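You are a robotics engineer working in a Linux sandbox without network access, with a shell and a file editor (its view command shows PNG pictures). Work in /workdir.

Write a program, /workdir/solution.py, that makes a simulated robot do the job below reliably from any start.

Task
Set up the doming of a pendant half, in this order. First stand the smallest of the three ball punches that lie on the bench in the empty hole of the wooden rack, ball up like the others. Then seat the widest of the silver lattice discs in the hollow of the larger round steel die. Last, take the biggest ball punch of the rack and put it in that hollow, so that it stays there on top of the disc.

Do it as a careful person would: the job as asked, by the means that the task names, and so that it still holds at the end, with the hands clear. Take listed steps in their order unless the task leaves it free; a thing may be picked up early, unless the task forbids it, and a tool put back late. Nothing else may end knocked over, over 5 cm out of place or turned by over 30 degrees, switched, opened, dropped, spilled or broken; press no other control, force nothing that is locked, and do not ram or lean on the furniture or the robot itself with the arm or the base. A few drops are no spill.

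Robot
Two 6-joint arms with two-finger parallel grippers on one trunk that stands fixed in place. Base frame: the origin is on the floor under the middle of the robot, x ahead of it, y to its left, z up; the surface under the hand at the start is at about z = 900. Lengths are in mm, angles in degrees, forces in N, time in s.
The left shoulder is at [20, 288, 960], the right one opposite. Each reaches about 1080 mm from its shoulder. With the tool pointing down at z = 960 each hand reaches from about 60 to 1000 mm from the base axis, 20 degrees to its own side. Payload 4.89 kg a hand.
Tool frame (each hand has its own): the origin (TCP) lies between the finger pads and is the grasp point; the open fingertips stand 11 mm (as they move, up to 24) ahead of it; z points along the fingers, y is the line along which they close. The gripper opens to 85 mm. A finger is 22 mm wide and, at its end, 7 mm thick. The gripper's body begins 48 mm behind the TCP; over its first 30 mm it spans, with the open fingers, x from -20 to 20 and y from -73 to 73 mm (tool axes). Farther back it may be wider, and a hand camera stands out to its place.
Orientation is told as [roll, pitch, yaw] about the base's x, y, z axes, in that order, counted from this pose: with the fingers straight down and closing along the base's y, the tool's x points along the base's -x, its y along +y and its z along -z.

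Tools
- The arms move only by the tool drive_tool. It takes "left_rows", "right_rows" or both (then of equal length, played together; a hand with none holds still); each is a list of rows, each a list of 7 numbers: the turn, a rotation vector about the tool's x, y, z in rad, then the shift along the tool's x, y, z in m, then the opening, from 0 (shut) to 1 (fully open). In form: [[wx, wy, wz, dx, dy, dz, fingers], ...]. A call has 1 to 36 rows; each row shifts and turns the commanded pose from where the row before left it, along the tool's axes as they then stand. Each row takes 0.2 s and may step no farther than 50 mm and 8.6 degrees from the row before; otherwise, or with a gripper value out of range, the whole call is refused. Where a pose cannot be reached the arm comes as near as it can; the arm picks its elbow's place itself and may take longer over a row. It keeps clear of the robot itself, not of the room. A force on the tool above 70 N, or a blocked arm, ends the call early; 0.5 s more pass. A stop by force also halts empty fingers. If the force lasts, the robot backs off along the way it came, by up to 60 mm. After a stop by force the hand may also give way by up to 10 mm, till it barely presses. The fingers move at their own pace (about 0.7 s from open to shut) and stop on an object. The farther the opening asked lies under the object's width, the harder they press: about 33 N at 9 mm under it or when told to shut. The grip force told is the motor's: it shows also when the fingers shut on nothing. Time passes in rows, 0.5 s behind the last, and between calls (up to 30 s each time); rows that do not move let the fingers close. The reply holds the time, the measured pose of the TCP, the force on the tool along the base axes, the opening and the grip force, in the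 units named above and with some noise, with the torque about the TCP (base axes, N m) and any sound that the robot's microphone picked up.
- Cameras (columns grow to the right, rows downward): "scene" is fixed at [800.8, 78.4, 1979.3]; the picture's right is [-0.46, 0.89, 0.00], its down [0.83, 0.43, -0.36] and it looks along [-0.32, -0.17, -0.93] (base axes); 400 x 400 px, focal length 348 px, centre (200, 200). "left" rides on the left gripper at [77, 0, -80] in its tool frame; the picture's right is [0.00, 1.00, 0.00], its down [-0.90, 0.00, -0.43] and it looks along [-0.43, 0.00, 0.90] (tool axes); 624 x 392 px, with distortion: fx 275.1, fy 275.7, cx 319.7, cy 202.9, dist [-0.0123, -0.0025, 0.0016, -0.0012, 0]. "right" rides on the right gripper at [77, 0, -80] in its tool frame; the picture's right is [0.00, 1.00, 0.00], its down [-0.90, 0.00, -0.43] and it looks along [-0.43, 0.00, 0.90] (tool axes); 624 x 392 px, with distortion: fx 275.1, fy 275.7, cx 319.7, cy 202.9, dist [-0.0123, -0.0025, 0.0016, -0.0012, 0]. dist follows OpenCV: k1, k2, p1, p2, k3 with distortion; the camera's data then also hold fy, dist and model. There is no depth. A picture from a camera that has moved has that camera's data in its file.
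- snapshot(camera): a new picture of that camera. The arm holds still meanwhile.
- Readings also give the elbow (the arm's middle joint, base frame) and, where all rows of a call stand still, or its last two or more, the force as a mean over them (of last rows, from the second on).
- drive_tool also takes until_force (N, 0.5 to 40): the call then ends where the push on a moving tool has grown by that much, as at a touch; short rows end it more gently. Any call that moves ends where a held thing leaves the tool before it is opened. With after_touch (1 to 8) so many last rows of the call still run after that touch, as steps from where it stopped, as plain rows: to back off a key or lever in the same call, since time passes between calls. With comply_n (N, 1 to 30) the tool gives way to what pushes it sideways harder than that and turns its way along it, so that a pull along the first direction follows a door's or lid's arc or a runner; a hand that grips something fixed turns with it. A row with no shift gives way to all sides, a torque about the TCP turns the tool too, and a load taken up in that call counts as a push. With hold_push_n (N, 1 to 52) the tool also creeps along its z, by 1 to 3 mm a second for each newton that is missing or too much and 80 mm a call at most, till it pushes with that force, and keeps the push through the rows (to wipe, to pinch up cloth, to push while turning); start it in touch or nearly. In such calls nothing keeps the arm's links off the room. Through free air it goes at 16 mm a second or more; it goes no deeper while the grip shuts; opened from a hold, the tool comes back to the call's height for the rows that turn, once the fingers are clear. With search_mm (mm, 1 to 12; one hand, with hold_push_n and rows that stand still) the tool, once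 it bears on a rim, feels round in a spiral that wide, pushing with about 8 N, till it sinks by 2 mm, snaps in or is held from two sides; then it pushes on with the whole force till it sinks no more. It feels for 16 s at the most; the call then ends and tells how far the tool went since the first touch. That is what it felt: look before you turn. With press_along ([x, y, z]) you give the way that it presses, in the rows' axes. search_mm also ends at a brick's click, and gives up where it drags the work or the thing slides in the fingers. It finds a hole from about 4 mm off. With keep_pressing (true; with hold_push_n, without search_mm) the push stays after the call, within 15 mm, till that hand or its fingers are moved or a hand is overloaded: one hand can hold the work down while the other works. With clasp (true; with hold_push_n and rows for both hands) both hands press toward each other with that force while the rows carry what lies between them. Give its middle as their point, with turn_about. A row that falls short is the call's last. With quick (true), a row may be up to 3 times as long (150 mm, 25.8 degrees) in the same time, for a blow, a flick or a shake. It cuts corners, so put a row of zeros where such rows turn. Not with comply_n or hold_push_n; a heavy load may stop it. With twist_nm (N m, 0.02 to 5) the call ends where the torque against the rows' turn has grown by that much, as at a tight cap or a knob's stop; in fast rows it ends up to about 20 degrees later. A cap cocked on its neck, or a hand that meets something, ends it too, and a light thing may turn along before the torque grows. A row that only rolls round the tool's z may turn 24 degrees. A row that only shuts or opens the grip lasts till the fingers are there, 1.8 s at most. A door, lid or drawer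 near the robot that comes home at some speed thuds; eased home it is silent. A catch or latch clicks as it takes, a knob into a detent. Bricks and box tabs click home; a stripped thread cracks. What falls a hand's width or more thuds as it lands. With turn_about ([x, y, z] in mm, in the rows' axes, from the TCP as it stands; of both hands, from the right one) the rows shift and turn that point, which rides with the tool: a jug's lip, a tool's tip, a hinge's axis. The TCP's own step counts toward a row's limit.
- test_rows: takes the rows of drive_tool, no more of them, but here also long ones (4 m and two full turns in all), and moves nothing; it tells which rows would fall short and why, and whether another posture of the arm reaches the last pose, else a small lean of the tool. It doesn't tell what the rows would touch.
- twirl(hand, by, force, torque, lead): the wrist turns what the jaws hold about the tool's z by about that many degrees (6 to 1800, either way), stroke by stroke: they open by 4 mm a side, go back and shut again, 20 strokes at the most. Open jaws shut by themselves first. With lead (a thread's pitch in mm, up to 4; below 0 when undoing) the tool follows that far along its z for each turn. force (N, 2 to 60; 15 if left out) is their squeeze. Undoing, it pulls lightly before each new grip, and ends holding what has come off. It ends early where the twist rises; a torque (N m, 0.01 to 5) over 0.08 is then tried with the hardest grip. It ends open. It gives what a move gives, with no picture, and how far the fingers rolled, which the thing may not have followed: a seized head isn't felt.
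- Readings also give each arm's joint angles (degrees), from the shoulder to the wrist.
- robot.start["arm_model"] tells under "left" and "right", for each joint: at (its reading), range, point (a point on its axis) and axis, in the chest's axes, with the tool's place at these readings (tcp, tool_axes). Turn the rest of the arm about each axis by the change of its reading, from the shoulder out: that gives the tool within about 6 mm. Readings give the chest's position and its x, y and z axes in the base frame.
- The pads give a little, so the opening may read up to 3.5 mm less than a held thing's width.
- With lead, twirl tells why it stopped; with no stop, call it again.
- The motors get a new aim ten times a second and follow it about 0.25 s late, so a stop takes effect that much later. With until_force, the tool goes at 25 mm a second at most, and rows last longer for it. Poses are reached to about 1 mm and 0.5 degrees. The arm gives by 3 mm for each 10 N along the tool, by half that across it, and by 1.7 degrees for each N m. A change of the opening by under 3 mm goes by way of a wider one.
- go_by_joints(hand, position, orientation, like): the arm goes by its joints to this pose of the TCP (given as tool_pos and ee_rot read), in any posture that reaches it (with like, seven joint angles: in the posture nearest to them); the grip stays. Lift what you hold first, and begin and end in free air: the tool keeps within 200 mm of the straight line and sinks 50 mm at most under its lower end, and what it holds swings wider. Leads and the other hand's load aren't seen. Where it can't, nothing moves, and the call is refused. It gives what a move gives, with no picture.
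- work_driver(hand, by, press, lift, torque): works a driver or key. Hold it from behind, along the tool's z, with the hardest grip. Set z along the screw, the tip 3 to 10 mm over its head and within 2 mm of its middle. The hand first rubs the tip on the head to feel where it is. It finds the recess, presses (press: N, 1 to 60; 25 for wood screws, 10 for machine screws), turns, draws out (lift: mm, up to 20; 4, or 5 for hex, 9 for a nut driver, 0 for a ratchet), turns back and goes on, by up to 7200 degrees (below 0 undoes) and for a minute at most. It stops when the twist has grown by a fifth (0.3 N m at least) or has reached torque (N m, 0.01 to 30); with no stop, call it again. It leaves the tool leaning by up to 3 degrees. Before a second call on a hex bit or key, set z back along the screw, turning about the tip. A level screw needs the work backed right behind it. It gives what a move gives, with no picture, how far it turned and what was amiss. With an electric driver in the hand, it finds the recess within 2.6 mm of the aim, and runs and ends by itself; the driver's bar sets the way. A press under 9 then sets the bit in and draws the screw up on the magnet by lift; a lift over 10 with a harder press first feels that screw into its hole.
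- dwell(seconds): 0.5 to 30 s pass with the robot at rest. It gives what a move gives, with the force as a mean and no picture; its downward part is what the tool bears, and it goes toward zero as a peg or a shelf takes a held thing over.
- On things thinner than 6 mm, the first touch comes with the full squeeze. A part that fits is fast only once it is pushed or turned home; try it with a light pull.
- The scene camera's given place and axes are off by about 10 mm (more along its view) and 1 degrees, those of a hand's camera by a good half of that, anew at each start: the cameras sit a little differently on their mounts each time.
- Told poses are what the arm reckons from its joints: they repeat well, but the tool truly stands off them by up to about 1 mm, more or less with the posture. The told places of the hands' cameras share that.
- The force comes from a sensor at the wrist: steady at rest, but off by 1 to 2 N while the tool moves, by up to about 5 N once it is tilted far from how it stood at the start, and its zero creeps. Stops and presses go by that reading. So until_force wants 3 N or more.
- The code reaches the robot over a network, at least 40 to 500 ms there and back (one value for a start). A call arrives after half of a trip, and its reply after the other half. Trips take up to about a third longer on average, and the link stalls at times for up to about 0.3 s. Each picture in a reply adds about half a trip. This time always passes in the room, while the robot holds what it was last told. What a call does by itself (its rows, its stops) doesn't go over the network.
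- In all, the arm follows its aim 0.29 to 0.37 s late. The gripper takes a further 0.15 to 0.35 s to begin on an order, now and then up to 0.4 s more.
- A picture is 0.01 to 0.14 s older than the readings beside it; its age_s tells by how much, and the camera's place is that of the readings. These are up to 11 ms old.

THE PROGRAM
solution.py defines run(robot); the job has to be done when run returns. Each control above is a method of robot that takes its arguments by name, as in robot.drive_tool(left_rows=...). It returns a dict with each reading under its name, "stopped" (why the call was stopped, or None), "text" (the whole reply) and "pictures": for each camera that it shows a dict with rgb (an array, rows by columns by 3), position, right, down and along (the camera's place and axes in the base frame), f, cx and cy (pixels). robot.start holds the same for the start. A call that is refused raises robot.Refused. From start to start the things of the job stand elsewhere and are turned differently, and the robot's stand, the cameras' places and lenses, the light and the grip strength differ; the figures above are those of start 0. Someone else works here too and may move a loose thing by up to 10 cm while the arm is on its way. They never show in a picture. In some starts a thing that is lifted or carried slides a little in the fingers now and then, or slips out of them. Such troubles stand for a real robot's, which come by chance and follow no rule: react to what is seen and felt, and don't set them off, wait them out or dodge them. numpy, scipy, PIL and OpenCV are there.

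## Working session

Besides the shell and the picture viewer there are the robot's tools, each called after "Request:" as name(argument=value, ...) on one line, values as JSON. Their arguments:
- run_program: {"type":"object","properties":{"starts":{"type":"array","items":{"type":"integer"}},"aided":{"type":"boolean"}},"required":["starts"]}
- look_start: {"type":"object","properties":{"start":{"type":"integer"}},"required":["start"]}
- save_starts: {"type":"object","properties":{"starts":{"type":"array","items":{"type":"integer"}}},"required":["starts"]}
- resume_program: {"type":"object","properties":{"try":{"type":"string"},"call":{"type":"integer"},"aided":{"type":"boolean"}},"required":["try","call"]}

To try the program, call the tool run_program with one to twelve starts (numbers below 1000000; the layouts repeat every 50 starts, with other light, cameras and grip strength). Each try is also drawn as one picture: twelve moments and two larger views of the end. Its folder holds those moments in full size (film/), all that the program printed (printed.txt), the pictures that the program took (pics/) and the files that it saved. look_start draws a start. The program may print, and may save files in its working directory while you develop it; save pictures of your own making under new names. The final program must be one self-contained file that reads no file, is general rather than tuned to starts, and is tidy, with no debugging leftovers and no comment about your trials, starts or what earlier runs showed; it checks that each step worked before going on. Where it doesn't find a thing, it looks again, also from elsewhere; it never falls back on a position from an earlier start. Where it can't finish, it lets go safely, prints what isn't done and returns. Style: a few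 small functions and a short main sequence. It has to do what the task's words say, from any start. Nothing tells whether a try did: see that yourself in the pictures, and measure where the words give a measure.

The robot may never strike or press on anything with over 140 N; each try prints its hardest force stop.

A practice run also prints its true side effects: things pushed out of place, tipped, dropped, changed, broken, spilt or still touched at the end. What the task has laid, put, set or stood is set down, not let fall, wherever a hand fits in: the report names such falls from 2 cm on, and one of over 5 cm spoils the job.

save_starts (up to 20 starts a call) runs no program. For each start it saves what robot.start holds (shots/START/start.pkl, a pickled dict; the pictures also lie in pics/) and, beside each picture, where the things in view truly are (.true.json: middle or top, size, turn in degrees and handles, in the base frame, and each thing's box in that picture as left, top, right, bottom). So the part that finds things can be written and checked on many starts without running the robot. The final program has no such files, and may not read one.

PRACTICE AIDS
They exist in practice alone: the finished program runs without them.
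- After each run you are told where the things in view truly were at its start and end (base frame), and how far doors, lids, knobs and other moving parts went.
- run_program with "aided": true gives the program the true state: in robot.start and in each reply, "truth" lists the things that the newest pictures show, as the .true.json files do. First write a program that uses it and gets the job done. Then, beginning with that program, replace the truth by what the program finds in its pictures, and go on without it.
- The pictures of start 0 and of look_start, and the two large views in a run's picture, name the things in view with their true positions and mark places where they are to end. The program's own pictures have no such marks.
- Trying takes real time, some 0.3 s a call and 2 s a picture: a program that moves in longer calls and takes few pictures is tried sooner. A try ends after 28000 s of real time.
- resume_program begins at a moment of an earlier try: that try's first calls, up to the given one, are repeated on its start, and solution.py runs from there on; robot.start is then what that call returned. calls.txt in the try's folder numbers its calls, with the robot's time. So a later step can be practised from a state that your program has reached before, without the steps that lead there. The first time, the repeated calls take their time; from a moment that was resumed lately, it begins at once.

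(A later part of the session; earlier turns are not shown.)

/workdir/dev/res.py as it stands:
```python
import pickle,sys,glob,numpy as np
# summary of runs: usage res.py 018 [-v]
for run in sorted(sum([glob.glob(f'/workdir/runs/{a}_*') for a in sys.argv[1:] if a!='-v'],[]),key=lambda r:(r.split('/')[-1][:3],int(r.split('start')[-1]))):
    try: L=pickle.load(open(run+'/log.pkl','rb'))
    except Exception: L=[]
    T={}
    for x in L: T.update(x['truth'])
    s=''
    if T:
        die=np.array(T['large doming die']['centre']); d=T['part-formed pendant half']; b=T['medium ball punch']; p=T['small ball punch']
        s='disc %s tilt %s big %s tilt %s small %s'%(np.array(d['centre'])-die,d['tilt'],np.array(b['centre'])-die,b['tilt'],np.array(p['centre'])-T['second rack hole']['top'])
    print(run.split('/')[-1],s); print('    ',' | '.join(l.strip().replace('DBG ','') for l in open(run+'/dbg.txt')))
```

Request:
run_program(starts=[116,117,118,119,120,121,122,123,124,126,127,128], aided=true)

```text
start 116: the program ran to its end; ended at 350 s after 214 calls; force stops 0; side effects: none; picture: runs/039_start116/film.png
truly, at the start (base frame, mm): small ball punch middle [430.0, 100.0, 910.0], turned -90.0 degrees; second rack hole top [560.0, 268.0, 908.0], turned -90.0 degrees; part-formed pendant half middle [600.0, -144.0, 902.0], turned -128.0 degrees; large doming die hollow top [850.0, -250.0, 943.0], turned -90.0 degrees; medium ball punch middle [560.0, 216.0, 955.0], turned -90.0 degrees; large doming die middle [850.0, -250.0, 937.0], turned -90.0 degrees; smaller ball punch middle [560.0, 320.0, 952.0], turned -90.0 degrees; slim ball punch middle [560.0, 372.0, 951.0], turned -90.0 degrees; punch rack middle [560.0, 320.0, 920.0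], turned -90.0 degrees; medium doming die middle [560.0, 20.0, 926.0], turned -90.0 degrees; binding wire spool middle [560.0, -475.0, 925.0], turned -90.0 degrees; chain-nose pliers handle middle [736.0, -195.0, 904.0], turned to 0.0 degrees (shut 0.0, open 28.0); smallest ball punch middle [560.0, 424.0, 950.0], turned -90.0 degrees; blued steel bar middle [736.0, -142.0, 907.0], turned 89.0 degrees; chain-nose pliers middle [764.0, -196.0, 905.0], turned -76.0 degrees; swage block middle [782.0, -121.0, 926.0], turned 173.0 degrees
truly, at the end (base frame, mm): small ball punch middle [559.0, 268.0, 953.0], turned -167.0 degrees; second rack hole top [560.0, 268.0, 908.0], turned -90.0 degrees; large doming die hollow top [850.0, -250.0, 943.0], turned -90.0 degrees; medium ball punch middle [867.0, -266.0, 979.0], turned -135.0 degrees; large doming die middle [850.0, -250.0, 937.0], turned -90.0 degrees; smaller ball punch middle [560.0, 320.0, 952.0], turned -90.0 degrees; slim ball punch middle [560.0, 372.0, 951.0], turned -90.0 degrees; smallest ball punch middle [560.0, 424.0, 950.0], turned -90.0 degrees; punch rack middle [560.0, 320.0, 920.0], turned -90.0 degrees; binding wire spool middle [560.0, -475.0, 925.0], turned -90.0 degrees; silver ring middle [543.0, -563.0, 906.0], turned -90.0 degrees; silver ring middle [567.0, -563.0, 906.0], turned -90.0 degrees; silver ring middle [535.0, -587.0, 906.0], turned -90.0 degrees; hand file middle [630.0, -575.0, 911.0], turned -86.0 degrees; parts dish middle [555.0, -580.0, 909.0], turned -90.0 degrees; silver ring middle [575.0, -587.0, 906.0], turned -90.0 degrees
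truly, parts that move: chain-nose pliers handle turns from 0 (shut) to 28 (open) degrees: 0 at the start, 0 to 0 on the way, 0 at the end; kitchen scale tare button slides from 0 (shut) to 2 (open) mm: -0 at the start, -0 to -0 on the way, -0 at the end
calls 214 pictures 52 time 349.8

start 117: the program ran to its end; ended at 352 s after 214 calls; force stops 0; side effects: none; picture: runs/039_start117/film.png
truly, at the start (base frame, mm): small ball punch middle [380.0, 100.0, 910.0], turned -90.0 degrees; second rack hole top [510.0, 268.0, 908.0], turned -90.0 degrees; part-formed pendant half middle [578.0, -391.0, 902.0], turned 80.0 degrees; large doming die hollow top [800.0, -250.0, 943.0], turned -90.0 degrees; medium ball punch middle [510.0, 216.0, 955.0], turned -90.0 degrees; large doming die middle [800.0, -250.0, 937.0], turned -90.0 degrees; smaller ball punch middle [510.0, 320.0, 952.0], turned -90.0 degrees; slim ball punch middle [510.0, 372.0, 951.0], turned -90.0 degrees; punch rack middle [510.0, 320.0, 920.0], turned -90.0 degrees; medium doming die middle [510.0, 20.0, 926.0], turned -90.0 degrees; smallest ball punch middle [510.0, 424.0, 950.0], turned -90.0 degrees; rawhide mallet middle [665.0, 330.0, 914.0], turned -82.0 degrees; binding wire spool middle [510.0, -475.0, 925.0], turned -90.0 degrees
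truly, at the end (base frame, mm): small ball punch middle [510.0, 267.0, 953.0], turned -169.0 degrees; second rack hole top [510.0, 268.0, 908.0], turned -90.0 degrees; large doming die hollow top [800.0, -250.0, 943.0], turned -90.0 degrees; medium ball punch middle [816.0, -267.0, 979.0], turned -135.0 degrees; large doming die middle [800.0, -250.0, 937.0], turned -90.0 degrees; smaller ball punch middle [510.0, 320.0, 952.0], turned -90.0 degrees; slim ball punch middle [510.0, 372.0, 951.0], turned -90.0 degrees; punch rack middle [510.0, 320.0, 920.0], turned -90.0 degrees; binding wire spool middle [510.0, -475.0, 925.0], turned -90.0 degrees; silver ring middle [493.0, -563.0, 906.0], turned -90.0 degrees; hand file middle [580.0, -575.0, 911.0], turned -86.0 degrees; rawhide mallet middle [665.0, 330.0, 914.0], turned -82.0 degrees; silver ring middle [517.0, -563.0, 906.0], turned -90.0 degrees; silver ring middle [485.0, -587.0, 906.0], turned -90.0 degrees; parts dish middle [505.0, -580.0, 909.0], turned -90.0 degrees; silver ring middle [525.0, -587.0, 906.0], turned -90.0 degrees
truly, parts that move: kitchen scale tare button slides from 0 (shut) to 2 (open) mm: -0 at the start, -0 to -0 on the way, -0 at the end; chain-nose pliers handle turns from 0 (shut) to 28 (open) degrees: 0 at the start, 0 to 0 on the way, 0 at the end
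calls 214 pictures 52 time 351.5

start 118: the program ran to its end; ended at 400 s after 210 calls; force stops 0; side effects: none; picture: runs/039_start118/film.png
truly, at the start (base frame, mm): small ball punch middle [430.0, 150.0, 910.0], turned -90.0 degrees; second rack hole top [560.0, 318.0, 908.0], turned -90.0 degrees; part-formed pendant half middle [531.0, -208.0, 902.0], turned -146.0 degrees; large doming die hollow top [679.0, -302.0, 943.0], turned 107.0 degrees; medium ball punch middle [560.0, 266.0, 955.0], turned -90.0 degrees; large doming die middle [679.0, -302.0, 937.0], turned 107.0 degrees; smaller ball punch middle [560.0, 370.0, 952.0], turned -90.0 degrees; medium doming die middle [560.0, 70.0, 926.0], turned -90.0 degrees; slim ball punch middle [560.0, 422.0, 951.0], turned -90.0 degrees; punch rack middle [560.0, 370.0, 920.0], turned -90.0 degrees; binding wire spool middle [560.0, -425.0, 925.0], turned -90.0 degrees; smallest ball punch middle [560.0, 474.0, 950.0], turned -90.0 degrees
truly, at the end (base frame, mm): small ball punch middle [560.0, 317.0, 953.0], turned -176.0 degrees; second rack hole top [560.0, 318.0, 908.0], turned -90.0 degrees; large doming die hollow top [679.0, -302.0, 943.0], turned 107.0 degrees; medium ball punch middle [696.0, -318.0, 978.0], turned -136.0 degrees; large doming die middle [679.0, -302.0, 937.0], turned 107.0 degrees; smaller ball punch middle [560.0, 370.0, 952.0], turned -90.0 degrees; slim ball punch middle [560.0, 422.0, 951.0], turned -90.0 degrees; punch rack middle [560.0, 370.0, 920.0], turned -90.0 degrees; binding wire spool middle [560.0, -425.0, 925.0], turned -90.0 degrees; silver ring middle [543.0, -513.0, 906.0], turned -90.0 degrees; silver ring middle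 [535.0, -537.0, 906.0], turned -90.0 degrees; silver ring middle [567.0, -513.0, 906.0], turned -90.0 degrees; parts dish middle [555.0, -530.0, 909.0], turned -90.0 degrees; hand file middle [630.0, -525.0, 911.0], turned -86.0 degrees; silver ring middle [555.0, -551.0, 906.0], turned -90.0 degrees; silver ring middle [575.0, -537.0, 906.0], turned -90.0 degrees
truly, parts that move: kitchen scale tare button slides from 0 (shut) to 2 (open) mm: -0 at the start, -0 to -0 on the way, -0 at the end; chain-nose pliers handle turns from 0 (shut) to 28 (open) degrees: 0 at the start, 0 to 0 on the way, 0 at the end
calls 210 pictures 51 time 399.6

start 119: the program ran to its end; ended at 449 s after 263 calls; force stops 0; side effects: none; picture: runs/039_start119/film.png
truly, at the start (base frame, mm): small ball punch middle [380.0, 100.0, 910.0], turned -90.0 degrees; second rack hole top [510.0, 268.0, 908.0], turned -90.0 degrees; part-formed pendant half middle [552.0, -343.0, 902.0], turned -65.0 degrees; large doming die hollow top [800.0, -250.0, 943.0], turned -90.0 degrees; medium ball punch middle [510.0, 216.0, 955.0], turned -90.0 degrees; large doming die middle [800.0, -250.0, 937.0], turned -90.0 degrees; smaller ball punch middle [510.0, 320.0, 952.0], turned -90.0 degrees; slim ball punch middle [510.0, 372.0, 951.0], turned -90.0 degrees; punch rack middle [510.0, 320.0, 920.0], turned -90.0 degrees; smallest ball punch middle [510.0, 424.0, 950.0], turned -90.0 degrees; rawhide mallet middle [665.0, 330.0, 914.0], turned -82.0 degrees; medium doming die middle [510.0, 20.0, 926.0], turned -90.0 degrees; steel bench block middle [775.0, 250.0, 910.0], turned -84.0 degrees; fineness stamp middle [760.0, 339.0, 903.0], turned -84.0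 degrees; abrasive sheet middle [742.0, 43.0, 900.0], its own corners [[602.0, 158.0, 900.0], [602.0, -72.0, 901.0], [882.0, -72.0, 901.0], [882.0, 158.0, 900.0]], 100% lying open; kitchen scale tare button middle [783.0, 398.0, 919.0], slid to -0.0 (shut 0.0, open 2.0)
truly, at the end (base frame, mm): small ball punch middle [510.0, 268.0, 953.0], turned -165.0 degrees; second rack hole top [510.0, 268.0, 908.0], turned -90.0 degrees; part-formed pendant half middle [799.0, -251.0, 949.0], turned -64.0 degrees; large doming die hollow top [800.0, -250.0, 943.0], turned -90.0 degrees; medium ball punch middle [818.0, -268.0, 979.0], turned -144.0 degrees; large doming die middle [800.0, -250.0, 937.0], turned -90.0 degrees; smaller ball punch middle [510.0, 320.0, 952.0], turned -90.0 degrees; slim ball punch middle [510.0, 372.0, 951.0], turned -90.0 degrees; smallest ball punch middle [510.0, 424.0, 950.0], turned -90.0 degrees; punch rack middle [510.0, 320.0, 920.0], turned -90.0 degrees; binding wire spool middle [510.0, -475.0, 925.0], turned -90.0 degrees; silver ring middle [493.0, -563.0, 906.0], turned -90.0 degrees; hand file middle [580.0, -575.0, 911.0], turned -86.0 degrees; silver ring middle [517.0, -563.0, 906.0], turned -90.0 degrees; rawhide mallet middle [665.0, 330.0, 914.0], turned -82.0 degrees; silver ring middle [485.0, -587.0, 906.0], turned -90.0 degrees
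truly, parts that move: kitchen scale tare button slides from 0 (shut) to 2 (open) mm: -0 at the start, -0 to -0 on the way, -0 at the end; chain-nose pliers handle turns from 0 (shut) to 28 (open) degrees: 0 at the start, 0 to 0 on the way, 0 at the end
calls 263 pictures 61 time 449.2

start 120: the program ran to its end; ended at 2536 s after 1392 calls; force stops 0; side effects: none; picture: runs/039_start120/film.png
truly, at the start (base frame, mm): small ball punch middle [480.0, 100.0, 910.0], turned -90.0 degrees; second rack hole top [610.0, 268.0, 908.0], turned -90.0 degrees; part-formed pendant half middle [690.0, -207.0, 902.0], turned -128.0 degrees; large doming die hollow top [900.0, -250.0, 943.0], turned -90.0 degrees; medium ball punch middle [610.0, 216.0, 955.0], turned -90.0 degrees; large doming die middle [900.0, -250.0, 937.0], turned -90.0 degrees; smaller ball punch middle [610.0, 320.0, 952.0], turned -90.0 degrees; slim ball punch middle [610.0, 372.0, 951.0], turned -90.0 degrees; punch rack middle [610.0, 320.0, 920.0], turned -90.0 degrees; smallest ball punch middle [610.0, 424.0, 950.0], turned -90.0 degrees; medium doming die middle [610.0, 20.0, 926.0], turned -90.0 degrees; rawhide mallet middle [765.0, 330.0, 914.0], turned -82.0 degrees; binding wire spool middle [610.0, -475.0, 925.0], turned -90.0 degrees; chain-nose pliers handle middle [786.0, -195.0, 904.0], turned to 0.0 degrees (shut 0.0, open 28.0); blued steel bar middle [786.0, -142.0, 907.0], turned 89.0 degrees; chain-nose pliers middle [814.0, -196.0, 905.0], turned -76.0 degrees
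truly, at the end (base frame, mm): small ball punch middle [611.0, 268.0, 953.0], turned 177.0 degrees; second rack hole top [610.0, 268.0, 908.0], turned -90.0 degrees; part-formed pendant half middle [837.0, -213.0, 908.0], turned 143.0 degrees; large doming die hollow top [900.0, -250.0, 943.0], turned -90.0 degrees; medium ball punch middle [610.0, 216.0, 955.0], turned -90.0 degrees; large doming die middle [900.0, -250.0, 937.0], turned -90.0 degrees; smaller ball punch middle [610.0, 320.0, 952.0], turned -90.0 degrees; slim ball punch middle [610.0, 372.0, 951.0], turned -90.0 degrees; smallest ball punch middle [610.0, 424.0, 950.0], turned -90.0 degrees; punch rack middle [610.0, 320.0, 920.0], turned -90.0 degrees; binding wire spool middle [610.0, -475.0, 925.0], turned -90.0 degrees; silver ring middle [593.0, -563.0, 906.0], turned -90.0 degrees; silver ring middle [585.0, -587.0, 906.0], turned -90.0 degrees; silver ring middle [617.0, -563.0, 906.0], turned -90.0 degrees; parts dish middle [605.0, -580.0, 909.0], turned -90.0 degrees; hand file middle [680.0, -575.0, 911.0], turned -86.0 degrees
truly, parts that move: chain-nose pliers handle turns from 0 (shut) to 28 (open) degrees: 0 at the start, 0 to 0 on the way, -0 at the end; kitchen scale tare button slides from 0 (shut) to 2 (open) mm: -0 at the start, -0 to -0 on the way, -0 at the end
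calls 1392 pictures 434 time 2536.1

start 121: the program ran to its end; ended at 373 s after 213 calls; force stops 0; side effects: none; picture: runs/039_start121/film.png
truly, at the start (base frame, mm): small ball punch middle [380.0, 100.0, 910.0], turned -90.0 degrees; second rack hole top [510.0, 268.0, 908.0], turned -90.0 degrees; part-formed pendant half middle [458.0, -308.0, 902.0], turned -67.0 degrees; large doming die hollow top [800.0, -250.0, 943.0], turned -90.0 degrees; medium ball punch middle [510.0, 216.0, 955.0], turned -90.0 degrees; large doming die middle [800.0, -250.0, 937.0], turned -90.0 degrees; medium doming die middle [510.0, 20.0, 926.0], turned -90.0 degrees; smaller ball punch middle [510.0, 320.0, 952.0], turned -90.0 degrees; punch rack middle [510.0, 320.0, 920.0], turned -90.0 degrees; slim ball punch middle [510.0, 372.0, 951.0], turned -90.0 degrees; rawhide mallet middle [665.0, 330.0, 914.0], turned -82.0 degrees; smallest ball punch middle [510.0, 424.0, 950.0], turned -90.0 degrees; abrasive sheet middle [742.0, 43.0, 900.0], its own corners [[602.0, 158.0, 900.0], [602.0, -72.0, 901.0], [882.0, -72.0, 901.0], [882.0, 158.0, 900.0]], 100% lying open; binding wire spool middle [510.0, -475.0, 925.0], turned -90.0 degrees; steel bench block middle [775.0, 250.0, 910.0], turned -84.0 degrees; chain-nose pliers handle middle [686.0, -195.0, 904.0], turned to 0.0 degrees (shut 0.0, open 28.0)
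truly, at the end (base frame, mm): small ball punch middle [511.0, 269.0, 953.0], turned -177.0 degrees; second rack hole top [510.0, 268.0, 908.0], turned -90.0 degrees; large doming die hollow top [800.0, -250.0, 943.0], turned -90.0 degrees; medium ball punch middle [816.0, -266.0, 978.0], turned -135.0 degrees; large doming die middle [800.0, -250.0, 937.0], turned -90.0 degrees; smaller ball punch middle [510.0, 320.0, 952.0], turned -90.0 degrees; slim ball punch middle [510.0, 372.0, 951.0], turned -90.0 degrees; smallest ball punch middle [510.0, 424.0, 950.0], turned -90.0 degrees; punch rack middle [510.0, 320.0, 920.0], turned -90.0 degrees; binding wire spool middle [510.0, -475.0, 925.0], turned -90.0 degrees; silver ring middle [493.0, -563.0, 906.0], turned -90.0 degrees; hand file middle [580.0, -575.0, 911.0], turned -86.0 degrees; rawhide mallet middle [665.0, 330.0, 914.0], turned -82.0 degrees; silver ring middle [517.0, -563.0, 906.0], turned -90.0 degrees; silver ring middle [485.0, -587.0, 906.0], turned -90.0 degrees; parts dish middle [505.0, -580.0, 909.0], turned -90.0 degrees
truly, parts that move: chain-nose pliers handle turns from 0 (shut) to 28 (open) degrees: 0 at the start, 0 to 0 on the way, 0 at the end; kitchen scale tare button slides from 0 (shut) to 2 (open) mm: -0 at the start, -0 to -0 on the way, -0 at the end
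calls 213 pictures 52 time 373.2

start 122: the program ran to its end; ended at 457 s after 257 calls; force stops 0; side effects: none; picture: runs/039_start122/film.png
truly, at the start (base frame, mm): small ball punch middle [480.0, 100.0, 910.0], turned -90.0 degrees; second rack hole top [610.0, 268.0, 908.0], turned -90.0 degrees; part-formed pendant half middle [660.0, -123.0, 902.0], turned 78.0 degrees; large doming die hollow top [732.0, -361.0, 943.0], turned 26.0 degrees; medium ball punch middle [610.0, 216.0, 955.0], turned -90.0 degrees; large doming die middle [732.0, -361.0, 937.0], turned 26.0 degrees; smaller ball punch middle [610.0, 320.0, 952.0], turned -90.0 degrees
truly, at the end (base frame, mm): small ball punch middle [612.0, 267.0, 953.0], turned 179.0 degrees; second rack hole top [611.0, 268.0, 908.0], turned -90.0 degrees; large doming die hollow top [732.0, -361.0, 943.0], turned 26.0 degrees; medium ball punch middle [747.0, -378.0, 978.0], turned -134.0 degrees; large doming die middle [732.0, -361.0, 937.0], turned 26.0 degrees; smaller ball punch middle [610.0, 320.0, 952.0], turned -90.0 degrees; slim ball punch middle [610.0, 372.0, 951.0], turned -90.0 degrees; smallest ball punch middle [610.0, 424.0, 950.0], turned -90.0 degrees; punch rack middle [610.0, 320.0, 920.0], turned -90.0 degrees; binding wire spool middle [610.0, -475.0, 925.0], turned -90.0 degrees; silver ring middle [593.0, -563.0, 906.0], turned -90.0 degrees; silver ring middle [585.0, -587.0, 906.0], turned -90.0 degrees; silver ring middle [617.0, -563.0, 906.0], turned -90.0 degrees; parts dish middle [605.0, -580.0, 909.0], turned -90.0 degrees; hand file middle [680.0, -575.0, 911.0], turned -86.0 degrees; silver ring middle [605.0, -601.0, 906.0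], turned -90.0 degrees
truly, parts that move: kitchen scale tare button slides from 0 (shut) to 2 (open) mm: -0 at the start, -0 to -0 on the way, -0 at the end; chain-nose pliers handle turns from 0 (shut) to 28 (open) degrees: 0 at the start, 0 to 0 on the way, 0 at the end
calls 257 pictures 60 time 456.8

start 123: the program ran to its end; ended at 435 s after 272 calls; force stops 0; side effects: none; picture: runs/039_start123/film.png
truly, at the start (base frame, mm): small ball punch middle [430.0, 150.0, 910.0], turned -90.0 degrees; second rack hole top [560.0, 318.0, 908.0], turned -90.0 degrees; part-formed pendant half middle [667.0, -279.0, 902.0], turned -104.0 degrees; large doming die hollow top [850.0, -200.0, 943.0], turned -90.0 degrees; medium ball punch middle [560.0, 266.0, 955.0], turned -90.0 degrees; large doming die middle [850.0, -200.0, 937.0], turned -90.0 degrees; smaller ball punch middle [560.0, 370.0, 952.0], turned -90.0 degrees; slim ball punch middle [560.0, 422.0, 951.0], turned -90.0 degrees; medium doming die middle [560.0, 70.0, 926.0], turned -90.0 degrees; punch rack middle [560.0, 370.0, 920.0], turned -90.0 degrees; smallest ball punch middle [560.0, 474.0, 950.0], turned -90.0 degrees; rawhide mallet middle [715.0, 380.0, 914.0], turned -82.0 degrees; abrasive sheet middle [792.0, 93.0, 900.0], its own corners [[652.0, 208.0, 900.0], [652.0, -22.0, 901.0], [932.0, -22.0, 901.0], [932.0, 208.0, 900.0]], 100% lying open; steel bench block middle [825.0, 300.0, 910.0], turned -84.0 degrees
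truly, at the end (base frame, mm): small ball punch middle [560.0, 318.0, 953.0], turned 180.0 degrees; second rack hole top [560.0, 318.0, 908.0], turned -90.0 degrees; part-formed pendant half middle [850.0, -200.0, 949.0], turned -100.0 degrees; large doming die hollow top [850.0, -200.0, 943.0], turned -90.0 degrees; medium ball punch middle [866.0, -217.0, 978.0], turned -135.0 degrees; large doming die middle [850.0, -200.0, 937.0], turned -90.0 degrees; smaller ball punch middle [560.0, 370.0, 952.0], turned -90.0 degrees; slim ball punch middle [560.0, 422.0, 951.0], turned -90.0 degrees; punch rack middle [560.0, 370.0, 920.0], turned -90.0 degrees; binding wire spool middle [560.0, -425.0, 925.0], turned -90.0 degrees; smallest ball punch middle [560.0, 474.0, 950.0], turned -90.0 degrees; silver ring middle [543.0, -513.0, 906.0], turned -90.0 degrees; silver ring middle [535.0, -537.0, 906.0], turned -90.0 degrees; silver ring middle [567.0, -513.0, 906.0], turned -90.0 degrees; parts dish middle [555.0, -530.0, 909.0], turned -90.0 degrees; hand file middle [630.0, -525.0, 911.0], turned -86.0 degrees
truly, parts that move: kitchen scale tare button slides from 0 (shut) to 2 (open) mm: -0 at the start, -0 to -0 on the way, -0 at the end; chain-nose pliers handle turns from 0 (shut) to 28 (open) degrees: 0 at the start, 0 to 0 on the way, 0 at the end; spark button slides from 0 (shut) to 5 (open) mm: -0 at the start, -0 to -0 on the way, -0 at the end; gas knob turns from 0 (shut) to 90 (open) degrees: 0 at the start, 0 to 0 on the way, 0 at the end
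calls 272 pictures 68 time 435.2

start 124: the program ran to its end; ended at 411 s after 222 calls; force stops 0; side effects: none; picture: runs/039_start124/film.png
truly, at the start (base frame, mm): small ball punch middle [430.0, 150.0, 910.0], turned -90.0 degrees; second rack hole top [560.0, 318.0, 908.0], turned -90.0 degrees; part-formed pendant half middle [659.0, -229.0, 902.0], turned -119.0 degrees; large doming die hollow top [850.0, -200.0, 943.0], turned -90.0 degrees; medium ball punch middle [560.0, 266.0, 955.0], turned -90.0 degrees; large doming die middle [850.0, -200.0, 937.0], turned -90.0 degrees; smaller ball punch middle [560.0, 370.0, 952.0], turned -90.0 degrees; slim ball punch middle [560.0, 422.0, 951.0], turned -90.0 degrees; punch rack middle [560.0, 370.0, 920.0], turned -90.0 degrees; medium doming die middle [560.0, 70.0, 926.0], turned -90.0 degrees; smallest ball punch middle [560.0, 474.0, 950.0], turned -90.0 degrees; rawhide mallet middle [715.0, 380.0, 914.0], turned -82.0 degrees; steel bench block middle [825.0, 300.0, 910.0], turned -84.0 degrees; abrasive sheet middle [792.0, 93.0, 900.0], its own corners [[652.0, 208.0, 900.0], [652.0, -22.0, 901.0], [932.0, -22.0, 901.0], [932.0, 208.0, 900.0]], 100% lying open
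truly, at the end (base frame, mm): small ball punch middle [560.0, 317.0, 953.0], turned 170.0 degrees; second rack hole top [560.0, 318.0, 908.0], turned -90.0 degrees; large doming die hollow top [850.0, -200.0, 943.0], turned -90.0 degrees; medium ball punch middle [867.0, -218.0, 979.0], turned -132.0 degrees; large doming die middle [850.0, -200.0, 937.0], turned -90.0 degrees; smaller ball punch middle [560.0, 370.0, 952.0], turned -90.0 degrees; slim ball punch middle [560.0, 422.0, 951.0], turned -90.0 degrees; punch rack middle [560.0, 370.0, 920.0], turned -90.0 degrees; binding wire spool middle [560.0, -425.0, 925.0], turned -90.0 degrees; smallest ball punch middle [560.0, 474.0, 950.0], turned -90.0 degrees; silver ring middle [543.0, -513.0, 906.0], turned -90.0 degrees; silver ring middle [535.0, -537.0, 906.0], turned -90.0 degrees; silver ring middle [567.0, -513.0, 906.0], turned -90.0 degrees; parts dish middle [555.0, -530.0, 909.0], turned -90.0 degrees; hand file middle [630.0, -525.0, 911.0], turned -86.0 degrees; silver ring middle [555.0, -551.0, 906.0], turned -90.0 degrees
truly, parts that move: kitchen scale tare button slides from 0 (shut) to 2 (open) mm: -0 at the start, -0 to -0 on the way, -0 at the end; chain-nose pliers handle turns from 0 (shut) to 28 (open) degrees: 0 at the start, 0 to 0 on the way, 0 at the end; spark button slides from 0 (shut) to 5 (open) mm: -0 at the start, -0 to -0 on the way, -0 at the end; gas knob turns from 0 (shut) to 90 (open) degrees: 0 at the start, 0 to 0 on the way, 0 at the end
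calls 222 pictures 55 time 410.5

start 126: the program ran to its end; ended at 406 s after 222 calls; force stops 0; side effects: none; picture: runs/039_start126/film.png
truly, at the start (base frame, mm): small ball punch middle [380.0, 100.0, 910.0], turned -90.0 degrees; second rack hole top [510.0, 268.0, 908.0], turned -90.0 degrees; part-formed pendant half middle [437.0, -320.0, 902.0], turned -158.0 degrees; large doming die hollow top [800.0, -250.0, 943.0], turned -90.0 degrees; medium ball punch middle [510.0, 216.0, 955.0], turned -90.0 degrees; large doming die middle [800.0, -250.0, 937.0], turned -90.0 degrees; medium doming die middle [510.0, 20.0, 926.0], turned -90.0 degrees; smaller ball punch middle [510.0, 320.0, 952.0], turned -90.0 degrees; punch rack middle [510.0, 320.0, 920.0], turned -90.0 degrees; slim ball punch middle [510.0, 372.0, 951.0], turned -90.0 degrees; chain-nose pliers handle middle [686.0, -195.0, 904.0], turned to 0.0 degrees (shut 0.0, open 28.0); binding wire spool middle [510.0, -475.0, 925.0], turned -90.0 degrees; blued steel bar middle [686.0, -142.0, 907.0], turned 89.0 degrees; chain-nose pliers middle [714.0, -196.0, 905.0], turned -76.0 degrees; swage block middle [732.0, -121.0, 926.0], turned 173.0 degrees; smallest ball punch middle [510.0, 424.0, 950.0], turned -90.0 degrees
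truly, at the end (base frame, mm): small ball punch middle [511.0, 268.0, 953.0], turned 177.0 degrees; second rack hole top [510.0, 268.0, 908.0], turned -90.0 degrees; part-formed pendant half middle [802.0, -249.0, 949.0], turned -155.0 degrees; large doming die hollow top [800.0, -250.0, 943.0], turned -90.0 degrees; medium ball punch middle [815.0, -266.0, 978.0], turned -135.0 degrees; large doming die middle [800.0, -250.0, 937.0], turned -90.0 degrees; smaller ball punch middle [510.0, 320.0, 952.0], turned -90.0 degrees; slim ball punch middle [510.0, 372.0, 951.0], turned -90.0 degrees; smallest ball punch middle [510.0, 424.0, 950.0], turned -90.0 degrees; punch rack middle [510.0, 320.0, 920.0], turned -90.0 degrees; binding wire spool middle [510.0, -475.0, 925.0], turned -90.0 degrees; silver ring middle [493.0, -563.0, 906.0], turned -90.0 degrees; hand file middle [580.0, -575.0, 911.0], turned -86.0 degrees; silver ring middle [517.0, -563.0, 906.0], turned -90.0 degrees; rawhide mallet middle [665.0, 330.0, 914.0], turned -82.0 degrees; silver ring middle [485.0, -587.0, 906.0], turned -90.0 degrees
truly, parts that move: chain-nose pliers handle turns from 0 (shut) to 28 (open) degrees: 0 at the start, 0 to 0 on the way, 0 at the end; shallow bench drawer slides from 0 (shut) to 340 (open) mm: 0 at the start, 0 to 0 on the way, 0 at the end; kitchen scale tare button slides from 0 (shut) to 2 (open) mm: -0 at the start, -0 to -0 on the way, -0 at the end
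calls 222 pictures 52 time 405.6

start 127: the program ran to its end; ended at 361 s after 219 calls; force stops 0; side effects: none; picture: runs/039_start127/film.png
truly, at the start (base frame, mm): small ball punch middle [480.0, 100.0, 910.0], turned -90.0 degrees; second rack hole top [610.0, 268.0, 908.0], turned -90.0 degrees; part-formed pendant half middle [674.0, -245.0, 902.0], turned -31.0 degrees; large doming die hollow top [900.0, -250.0, 943.0], turned -90.0 degrees; medium ball punch middle [610.0, 216.0, 955.0], turned -90.0 degrees; large doming die middle [900.0, -250.0, 937.0], turned -90.0 degrees; smaller ball punch middle [610.0, 320.0, 952.0], turned -90.0 degrees; medium doming die middle [610.0, 20.0, 926.0], turned -90.0 degrees; punch rack middle [610.0, 320.0, 920.0], turned -90.0 degrees; slim ball punch middle [610.0, 372.0, 951.0], turned -90.0 degrees; smallest ball punch middle [610.0, 424.0, 950.0], turned -90.0 degrees
truly, at the end (base frame, mm): small ball punch middle [610.0, 267.0, 953.0], turned -176.0 degrees; second rack hole top [610.0, 268.0, 908.0], turned -90.0 degrees; large doming die hollow top [900.0, -250.0, 943.0], turned -90.0 degrees; medium ball punch middle [915.0, -267.0, 978.0], turned -136.0 degrees; large doming die middle [900.0, -250.0, 937.0], turned -90.0 degrees; smaller ball punch middle [610.0, 320.0, 952.0], turned -90.0 degrees; slim ball punch middle [610.0, 372.0, 951.0], turned -90.0 degrees; smallest ball punch middle [610.0, 424.0, 950.0], turned -90.0 degrees; punch rack middle [610.0, 320.0, 920.0], turned -90.0 degrees; binding wire spool middle [610.0, -475.0, 925.0], turned -90.0 degrees; silver ring middle [593.0, -563.0, 906.0], turned -90.0 degrees; silver ring middle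 [585.0, -587.0, 906.0], turned -90.0 degrees; silver ring middle [617.0, -563.0, 906.0], turned -90.0 degrees; parts dish middle [605.0, -580.0, 909.0], turned -90.0 degrees; hand file middle [680.0, -575.0, 911.0], turned -86.0 degrees; silver ring middle [605.0, -601.0, 906.0], turned -90.0 degrees
truly, parts that move: kitchen scale tare button slides from 0 (shut) to 2 (open) mm: -0 at the start, -0 to -0 on the way, -0 at the end; chain-nose pliers handle turns from 0 (shut) to 28 (open) degrees: 0 at the start, 0 to 0 on the way, 0 at the end
calls 219 pictures 54 time 360.8

start 128: the program ran to its end; ended at 357 s after 213 calls; force stops 0; side effects: none; picture: runs/039_start128/film.png
truly, at the start (base frame, mm): small ball punch middle [430.0, 150.0, 910.0], turned -90.0 degrees; second rack hole top [560.0, 318.0, 908.0], turned -90.0 degrees; part-formed pendant half middle [583.0, -167.0, 902.0], turned -37.0 degrees; large doming die hollow top [850.0, -200.0, 943.0], turned -90.0 degrees; medium ball punch middle [560.0, 266.0, 955.0], turned -90.0 degrees; large doming die middle [850.0, -200.0, 937.0], turned -90.0 degrees; smaller ball punch middle [560.0, 370.0, 952.0], turned -90.0 degrees; slim ball punch middle [560.0, 422.0, 951.0], turned -90.0 degrees; punch rack middle [560.0, 370.0, 920.0], turned -90.0 degrees; medium doming die middle [560.0, 70.0, 926.0], turned -90.0 degrees; smallest ball punch middle [560.0, 474.0, 950.0], turned -90.0 degrees; rawhide mallet middle [714.0, 380.0, 914.0], turned -82.0 degrees; steel bench block middle [825.0, 300.0, 910.0], turned -84.0 degrees; abrasive sheet middle [792.0, 93.0, 900.0], its own corners [[652.0, 208.0, 900.0], [652.0, -22.0, 901.0], [932.0, -22.0,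 901.0], [932.0, 208.0, 900.0]], 100% lying open; fineness stamp middle [810.0, 389.0, 903.0], turned -84.0 degrees
truly, at the end (base frame, mm): small ball punch middle [562.0, 318.0, 953.0], turned 180.0 degrees; second rack hole top [560.0, 318.0, 908.0], turned -90.0 degrees; large doming die hollow top [850.0, -200.0, 943.0], turned -90.0 degrees; medium ball punch middle [865.0, -216.0, 978.0], turned -135.0 degrees; large doming die middle [850.0, -200.0, 937.0], turned -90.0 degrees; smaller ball punch middle [560.0, 370.0, 952.0], turned -90.0 degrees; slim ball punch middle [560.0, 422.0, 951.0], turned -90.0 degrees; punch rack middle [560.0, 370.0, 920.0], turned -90.0 degrees; binding wire spool middle [560.0, -425.0, 925.0], turned -90.0 degrees; smallest ball punch middle [560.0, 474.0, 950.0], turned -90.0 degrees; silver ring middle [543.0, -513.0, 906.0], turned -90.0 degrees; silver ring middle [535.0, -537.0, 906.0], turned -90.0 degrees; silver ring middle [567.0, -513.0, 906.0], turned -90.0 degrees; parts dish middle [555.0, -530.0, 909.0], turned -90.0 degrees; hand file middle [630.0, -525.0, 911.0], turned -86.0 degrees; silver ring middle [555.0, -551.0, 906.0], turned -90.0 degrees
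truly, parts that move: kitchen scale tare button slides from 0 (shut) to 2 (open) mm: -0 at the start, -0 to -0 on the way, -0 at the end; chain-nose pliers handle turns from 0 (shut) to 28 (open) degrees: 0 at the start, 0 to 0 on the way, 0 at the end
calls 213 pictures 52 time 357.0
```

```bash
cd /workdir && python dev/res.py 039 | sed 's/\[call [0-9]* t [0-9]*\] stopped: stopped in row [0-9]* (left hand): it sank and bears again, or is held from two sides; the commanded pose is now the measured one/search/; s/; the commanded pose is now the measured one//g' | cut -c1-700
```

```text
039_start116 disc [ 0.  0. 12.] tilt 1 big [ 17. -16.  42.] tilt 61 small [-1.  0. 45.]
     depth -2.5 | search | depth 29.1 | stands 0.38 1.0 | sag [ 601. -144.  904.] 3.5 | seated 1.0 0.231 1.3 | seated 1.0 0.225 1.3 | seated 1.0 0.228 1.4 | racked 1.0 | ball [ 0.5 -1.  -0.9] | rests 0.62 | The doming is set up.
039_start117 disc [-1.  1. 12.] tilt 2 big [ 16. -17.  42.] tilt 61 small [ 0. -1. 45.]
     depth -0.1 | search | depth 32.5 | stands 0.37 1.0 | sag [ 578. -391.  904.] 4.0 | seated 1.0 0.198 1.6 | seated 1.0 0.196 1.5 | seated 1.0 0.2 1.6 | racked 1.0 | ball [ 0.1 -0.9 -0.1] | rests 0.68 | The doming is set up.
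039_start118 disc [ 0.  0. 12.] tilt 1 big [ 17. -16.  41.] tilt 62 small [ 0. -1. 45.]
     depth 31.6 | depth 31.6 | stands 0.4 1.0 | sag [ 531. -208.  904.] 4.0 | seated 1.0 0.152 0.4 | seated 1.0 0.155 0.3 | seated 1.0 0.157 0.3 | racked 1.0 | ball [ 0.9  0.4 -0.7] | rests 0.76 | The doming is set up.
039_start119 disc [-1. -1. 12.] tilt 2 big [ 18. -18.  42.] tilt 60 small [ 0.  0. 45.]
     depth -4.3 | depth -0.9 | Setback: the small punch does not go into the hole | stands 1.0 0.68 | depth 23.2 | depth 25.3 | stands 0.37 1.0 | sag [ 552. -343.  903.] 4.0 | seated 1.0 0.234 0.9 | seated 1.0 0.24 0.8 | seated 1.0 0.245 0.8 | racked 1.0 | ball [-0.2 -0.5  4.1] | rests 0.61 | The doming is set up.
039_start120 disc [-63.  37. -29.] tilt 165 big [-290.  466.   18.] tilt 180 small [ 1.  0. 45.]
     depth 31.7 | depth 31.7 | stands 0.42 1.0 | sag [ 689. -207.  904.] 3.5 | [call 126 t 232] stopped: stopped in row 6 (right hand): the held thing left the tool | Setback: the lattice disc slipped out of the fingers | seated 0.54 0.08 2.8 | Setback: the hollow shows no disc | sag [ 699. -225.  904.] -3.5 | nip -12 38.0 0.0 | [call 166 t 295] stopped: stopped in row 2 (right hand): the held thing left the tool | nip -8 41.6 0.1 | [call 171 t 305] stopped: stopped in row 2 (right hand): the held thing left the tool | nip -4 37.6 0.0 | nip 0 39.6 4.0 | [call 178 t 318] stopped: stopped in row 5 (right hand): the held thing left the tool | Setback: the lattice disc slipped out of the fingers
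039_start121 disc [-1.  0. 12.] tilt 2 big [ 16. -16.  41.] tilt 62 small [ 1.  1. 45.]
     depth 31.3 | depth 31.3 | stands 0.4 1.0 | sag [ 458. -307.  904.] 4.0 | seated 1.0 0.324 0.9 | seated 1.0 0.327 0.9 | seated 1.0 0.322 1.1 | racked 1.0 | ball [ 0.3  0.1 -0.7] | rests 0.63 | The doming is set up.
039_start122 disc [ 2. -1. 12.] tilt 4 big [ 15. -17.  41.] tilt 61 small [ 1. -1. 45.]
     depth 31.5 | depth 31.5 | stands 0.39 1.0 | sag [ 660. -123.  905.] 4.0 | Setback: the grip closed on 36 mm, not 40 mm | seated 0.53 0.066 3.2 | Setback: the hollow shows no disc | sag [596. -88. 905.] 3.0 | seated 1.0 0.164 4.0 | seated 1.0 0.164 4.0 | seated 1.0 0.166 2.0 | racked 1.0 | ball [ 0.2 -1.7 -0.1] | rests 0.62 | The doming is set up.
039_start123 disc [ 0.  0. 12.] tilt 1 big [ 16. -17.  41.] tilt 62 small [ 0.  0. 45.]
     depth 31.4 | depth 31.4 | stands 0.41 1.0 | sag [ 564. -637.  904.] 1.5 | sag [ 560. -427.  904.] 0.0 | sag [ 667. -279.  904.] 3.5 | Setback: the grip closed on 36 mm, not 40 mm | seated 0.56 0.066 4.0 | Setback: the hollow shows no disc | sag [ 687. -187.  904.] 3.5 | seated 1.0 0.19 0.5 | seated 1.0 0.191 0.5 | seated 1.0 0.195 0.6 | racked 1.0 | ball [ 0.3 -0.3 -1.3] | rests 0.48 | The doming is set up.
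039_start124 disc [ 0. -1. 12.] tilt 2 big [ 17. -18.  42.] tilt 60 small [ 0. -1. 45.]
     depth 32.1 | depth 32.1 | stands 0.4 1.0 | sag [ 565. -637.  903.] 0.5 | sag [ 658. -228.  903.] 3.5 | seated 1.0 0.204 0.7 | seated 1.0 0.209 0.7 | seated 1.0 0.206 0.6 | racked 1.0 | ball [-0.1  0.6  3. ] | rests 0.51 | The doming is set up.
039_start126 disc [ 2.  1. 12.] tilt 4 big [ 15. -16.  41.] tilt 62 small [ 1.  0. 45.]
     depth 31.9 | depth 31.9 | stands 0.36 1.0 | sag [ 436. -320.  904.] 4.0 | seated 1.0 0.187 4.8 | seated 1.0 0.184 4.8 | seated 1.0 0.19 2.3 | racked 1.0 | ball [-0.2 -0.2 -0.6] | rests 0.58 | The doming is set up.
039_start127 disc [ 0. -1. 12.] tilt 2 big [ 15. -17.  41.] tilt 62 small [ 0. -1. 45.]
     depth 31.4 | depth 31.4 | stands 0.43 1.0 | sag [ 674. -247.  904.] 4.0 | seated 1.0 0.243 0.3 | seated 1.0 0.24 0.3 | seated 0.99 0.239 0.3 | racked 1.0 | ball [-0.5  0.1 -0.7] | rests 0.73 | The doming is set up.
039_start128 disc [ 1.  1. 12.] tilt 3 big [ 15. -16.  41.] tilt 62 small [ 2.  0. 45.]
     depth 31.6 | depth 31.6 | stands 0.38 1.0 | sag [ 583. -167.  904.] 4.0 | seated 1.0 0.271 1.3 | seated 1.0 0.271 1.4 | seated 1.0 0.279 1.3 | racked 1.0 | ball [ 0.3 -0.5 -0.6] | rests 0.45 | The doming is set up.
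```

```bash
cd /workdir && sed -n '/^11[89] /,/^12[89] /p' runs/039_start120/trace.txt | head -20 | cut -c1-220; awk '$1>=120 && $1<=128' runs/039_start120/trace.txt | cut -c1-220; echo; awk '$1>=160 && $1<=180' runs/039_start120/trace.txt | cut -c1-220; head -30 runs/039_start120/dbg.txt | cut -c1-150
```

```text
118 t212.8 right move<fly<hover_over_disc<pick_disc n3  pos [687.5, -206.5, 1050.5] rot [0.1, -5.0, -0.1] F [-0.6, 0.0, 0.1] w 50.5 g 0.1 
119 t217.0 right move<feel<approach<fly n16 {'until_force': 5} pos [688.1, -206.4, 975.2] rot [0.1, -5.0, -0.1] F [-0.2, -0.2, 0.4] w 50.2 g 0.1 
122 t222.6 right move<feel<land<pick_disc n13 {'until_force': 3.5} pos [687.4, -207.9, 927.0] rot [0.1, -5.0, -0.1] F [0.2, 0.2, 0.0] w 50.2 g 0.0 
123 t225.3 right move<feel<land<pick_disc n13 {'until_force': 3} pos [687.3, -207.9, 922.0] rot [-0.3, -4.8, -0.1] F [-0.2, -0.2, 0.5] w 50.5 g 0.2 stopped in row 10 (right hand): the force on the tool changed by as much
124 t226.6 right move<pick_disc<lay_disc_in_die<attempt n1  pos [687.2, -208.1, 923.0] rot [0.1, -5.0, -0.1] F [0.1, -0.4, 0.0] w 50.5 g 0.1 
125 t228.8 right grip<take<pick_disc<lay_disc_in_die n1  pos [687.2, -208.2, 923.5] rot [0.0, -5.0, -0.2] F [-0.8, -0.4, 0.3] w 40.3 g 11.7 
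126 t232.0 right move<rise<fly<hover_over_die n6  pos [686.7, -207.8, 1049.7] rot [0.1, -5.2, -0.2] F [-0.3, -0.1, 0.0] w 36.0 g 0.0 stopped in row 6 (right hand): the held thing left the tool; the commanded pose is now 
127 t233.6 right grip<release<let_go<attempt n1  pos [686.7, -207.9, 1049.7] rot [0.1, -5.1, -0.2] F [-0.1, -0.1, -0.1] w 51.2 g 0.1 
128 t235.0 right move<release<let_go<attempt n2  pos [685.1, -208.3, 1064.4] rot [0.1, -5.2, -0.2] F [-0.2, -0.6, -0.7] w 51.2 g 0.1 
122 t222.6 right move<feel<land<pick_disc n13 {'until_force': 3.5} pos [687.4, -207.9, 927.0] rot [0.1, -5.0, -0.1] F [0.2, 0.2, 0.0] w 50.2 g 0.0 
123 t225.3 right move<feel<land<pick_disc n13 {'until_force': 3} pos [687.3, -207.9, 922.0] rot [-0.3, -4.8, -0.1] F [-0.2, -0.2, 0.5] w 50.5 g 0.2 stopped in row 10 (right hand): the force on the tool changed by as much
124 t226.6 right move<pick_disc<lay_disc_in_die<attempt n1  pos [687.2, -208.1, 923.0] rot [0.1, -5.0, -0.1] F [0.1, -0.4, 0.0] w 50.5 g 0.1 
125 t228.8 right grip<take<pick_disc<lay_disc_in_die n1  pos [687.2, -208.2, 923.5] rot [0.0, -5.0, -0.2] F [-0.8, -0.4, 0.3] w 40.3 g 11.7 
126 t232.0 right move<rise<fly<hover_over_die n6  pos [686.7, -207.8, 1049.7] rot [0.1, -5.2, -0.2] F [-0.3, -0.1, 0.0] w 36.0 g 0.0 stopped in row 6 (right hand): the held thing left the tool; the commanded pose is now 
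127 t233.6 right grip<release<let_go<attempt n1  pos [686.7, -207.9, 1049.7] rot [0.1, -5.1, -0.2] F [-0.1, -0.1, -0.1] w 51.2 g 0.1 
128 t235.0 right move<release<let_go<attempt n2  pos [685.1, -208.3, 1064.4] rot [0.1, -5.2, -0.2] F [-0.2, -0.6, -0.7] w 51.2 g 0.1 

160 t283.1 right grip<nip_upturned_disc<turn_disc_over<lay_disc_in_die n1  pos [697.6, -224.5, 923.2] rot [0.0, 0.2, -12.1] F [-0.1, -0.1, 5.1] w 39.3 g 2.4 
161 t284.6 right move<feel<nip_upturned_disc<turn_disc_over n2 {'until_force': 3.5} pos [698.0, -226.0, 927.8] rot [0.0, 0.3, -12.1] F [-0.5, -0.5, 0.0] w 38.0 g 0.0 
162 t286.2 right grip<nip_upturned_disc<turn_disc_over<lay_disc_in_die n1  pos [698.0, -225.9, 927.9] rot [0.0, 0.3, -12.1] F [-0.3, -0.2, 0.2] w 52.1 g 0.0 
163 t287.4 right move<nip_upturned_disc<turn_disc_over<lay_disc_in_die n1  pos [697.3, -224.9, 928.7] rot [-0.2, 0.0, -8.1] F [0.1, -0.4, -0.3] w 52.1 g 0.0 
164 t291.2 right move<feel<nip_upturned_disc<turn_disc_over n13 {'until_force': 4} pos [697.4, -224.8, 921.0] rot [0.3, -0.1, -8.1] F [0.0, -0.3, 0.2] w 52.5 g 0.5 stopped in row 13 (right hand): the force on the tool ch
165 t293.1 right grip<nip_upturned_disc<turn_disc_over<lay_disc_in_die n1  pos [697.6, -225.2, 923.9] rot [0.0, -0.4, -8.1] F [-2.1, -0.2, 6.3] w 37.6 g 2.5 
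166 t294.7 right move<feel<nip_upturned_disc<turn_disc_over n2 {'until_force': 3.5} pos [697.8, -225.3, 925.5] rot [0.0, -0.2, -8.1] F [0.4, -0.3, -0.3] w 41.6 g 0.1 stopped in row 2 (right hand): the held thing left the
167 t296.4 right grip<nip_upturned_disc<turn_disc_over<lay_disc_in_die n1  pos [697.8, -225.2, 925.4] rot [0.0, -0.2, -8.1] F [-0.3, -0.2, -0.6] w 52.5 g 0.1 
168 t297.5 right move<nip_upturned_disc<turn_disc_over<lay_disc_in_die n1  pos [697.6, -225.3, 928.9] rot [0.0, -0.2, -4.2] F [-0.5, 0.0, -0.6] w 52.5 g 0.1 
169 t301.3 right move<feel<nip_upturned_disc<turn_disc_over n13 {'until_force': 4} pos [697.9, -225.0, 920.6] rot [0.0, -0.2, -4.2] F [0.0, -0.1, 0.7] w 52.8 g 0.6 stopped in row 13 (right hand): the force on the tool ch
170 t303.1 right grip<nip_upturned_disc<turn_disc_over<lay_disc_in_die n1  pos [697.9, -225.1, 923.5] rot [0.0, -0.3, -4.2] F [-0.6, -0.2, 5.3] w 38.9 g 2.2 
171 t304.8 right move<feel<nip_upturned_disc<turn_disc_over n2 {'until_force': 3.5} pos [697.1, -224.7, 926.3] rot [0.0, -0.2, -4.2] F [-0.3, 0.5, -0.5] w 37.6 g 0.0 stopped in row 2 (right hand): the held thing left the
172 t306.5 right grip<nip_upturned_disc<turn_disc_over<lay_disc_in_die n1  pos [697.1, -224.7, 926.4] rot [0.0, -0.2, -4.2] F [-0.3, 0.2, -0.5] w 52.8 g 0.0 
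173 t307.8 right move<nip_upturned_disc<turn_disc_over<lay_disc_in_die n1  pos [697.9, -225.3, 929.2] rot [0.0, -0.2, -0.2] F [-0.5, -0.4, -0.7] w 52.8 g 0.1 
174 t311.6 right move<feel<nip_upturned_disc<turn_disc_over n14 {'until_force': 4} pos [698.0, -225.1, 920.5] rot [0.0, -0.2, -0.2] F [-0.3, -0.2, 0.6] w 52.8 g 0.1 stopped in row 14 (right hand): the force on the tool c
175 t313.5 right grip<nip_upturned_disc<turn_disc_over<lay_disc_in_die n1  pos [698.1, -224.9, 922.8] rot [0.0, -0.3, -0.2] F [-0.9, -1.0, 3.9] w 39.6 g 3.7 
176 t314.9 right move<feel<nip_upturned_disc<turn_disc_over n2 {'until_force': 3.5} pos [697.6, -225.2, 928.3] rot [0.0, -0.2, -0.2] F [-0.6, -0.5, -0.6] w 39.6 g 4.0 
177 t316.3 right move<turn_disc_over<lay_disc_in_die<attempt n2  pos [697.7, -225.7, 1011.6] rot [0.0, -0.2, -0.2] F [-0.1, -0.3, -0.5] w 39.3 g 2.6 
178 t318.2 right move<turn_disc_over<lay_disc_in_die<attempt n5  pos [840.2, -209.4, 1014.9] rot [-0.2, -8.7, -0.1] F [-3.1, 0.6, 0.4] w 37.6 g 0.0 stopped in row 5 (right hand): the held thing left the tool; the command
179 t319.8 right grip<release<let_go<attempt n1  pos [838.1, -211.0, 1011.2] rot [-0.1, -8.1, -0.2] F [-0.3, -0.3, -0.3] w 52.8 g 0.1 
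180 t321.3 right move<release<let_go<attempt n2  pos [836.2, -210.9, 1026.2] rot [-0.1, -8.1, -0.2] F [0.2, -0.1, -0.9] w 52.8 g 0.1 
DBG depth 31.7
DBG depth 31.7
DBG stands 0.42 1.0
DBG sag [ 689. -207.  904.] 3.5
   [call 126 t 232] stopped: stopped in row 6 (right hand): the held thing left the tool; the commanded pose is now the measured one
Setback: the lattice disc slipped out of the fingers
DBG seated 0.54 0.08 2.8
Setback: the hollow shows no disc
DBG sag [ 699. -225.  904.] -3.5
DBG nip -12 38.0 0.0
   [call 166 t 295] stopped: stopped in row 2 (right hand): the held thing left the tool; the commanded pose is now the measured one
DBG nip -8 41.6 0.1
   [call 171 t 305] stopped: stopped in row 2 (right hand): the held thing left the tool; the commanded pose is now the measured one
DBG nip -4 37.6 0.0
DBG nip 0 39.6 4.0
   [call 178 t 318] stopped: stopped in row 5 (right hand): the held thing left the tool; the commanded pose is now the measured one
Setback: the lattice disc slipped out of the fingers
DBG seated 0.51 0.072 5.1
Setback: the hollow shows no disc
DBG sag [ 831. -319.  904.] -7.0
DBG sag [ 609. -475.  904.] 0.0
DBG sag [ 609. -478.  904.] 0.0
DBG sag [614. 221. 904.] 0.0
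DBG sag [607. 219. 904.] 0.0
Setback: the dished lattice disc is nowhere to be seen
DBG seated 0.5 0.089 3.8
Setback: the hollow shows no disc
DBG sag [ 831. -319.  904.] -6.5
DBG sag [ 610. -475.  904.] 0.0
DBG sag [ 608. -478.  904.] 0.0
```

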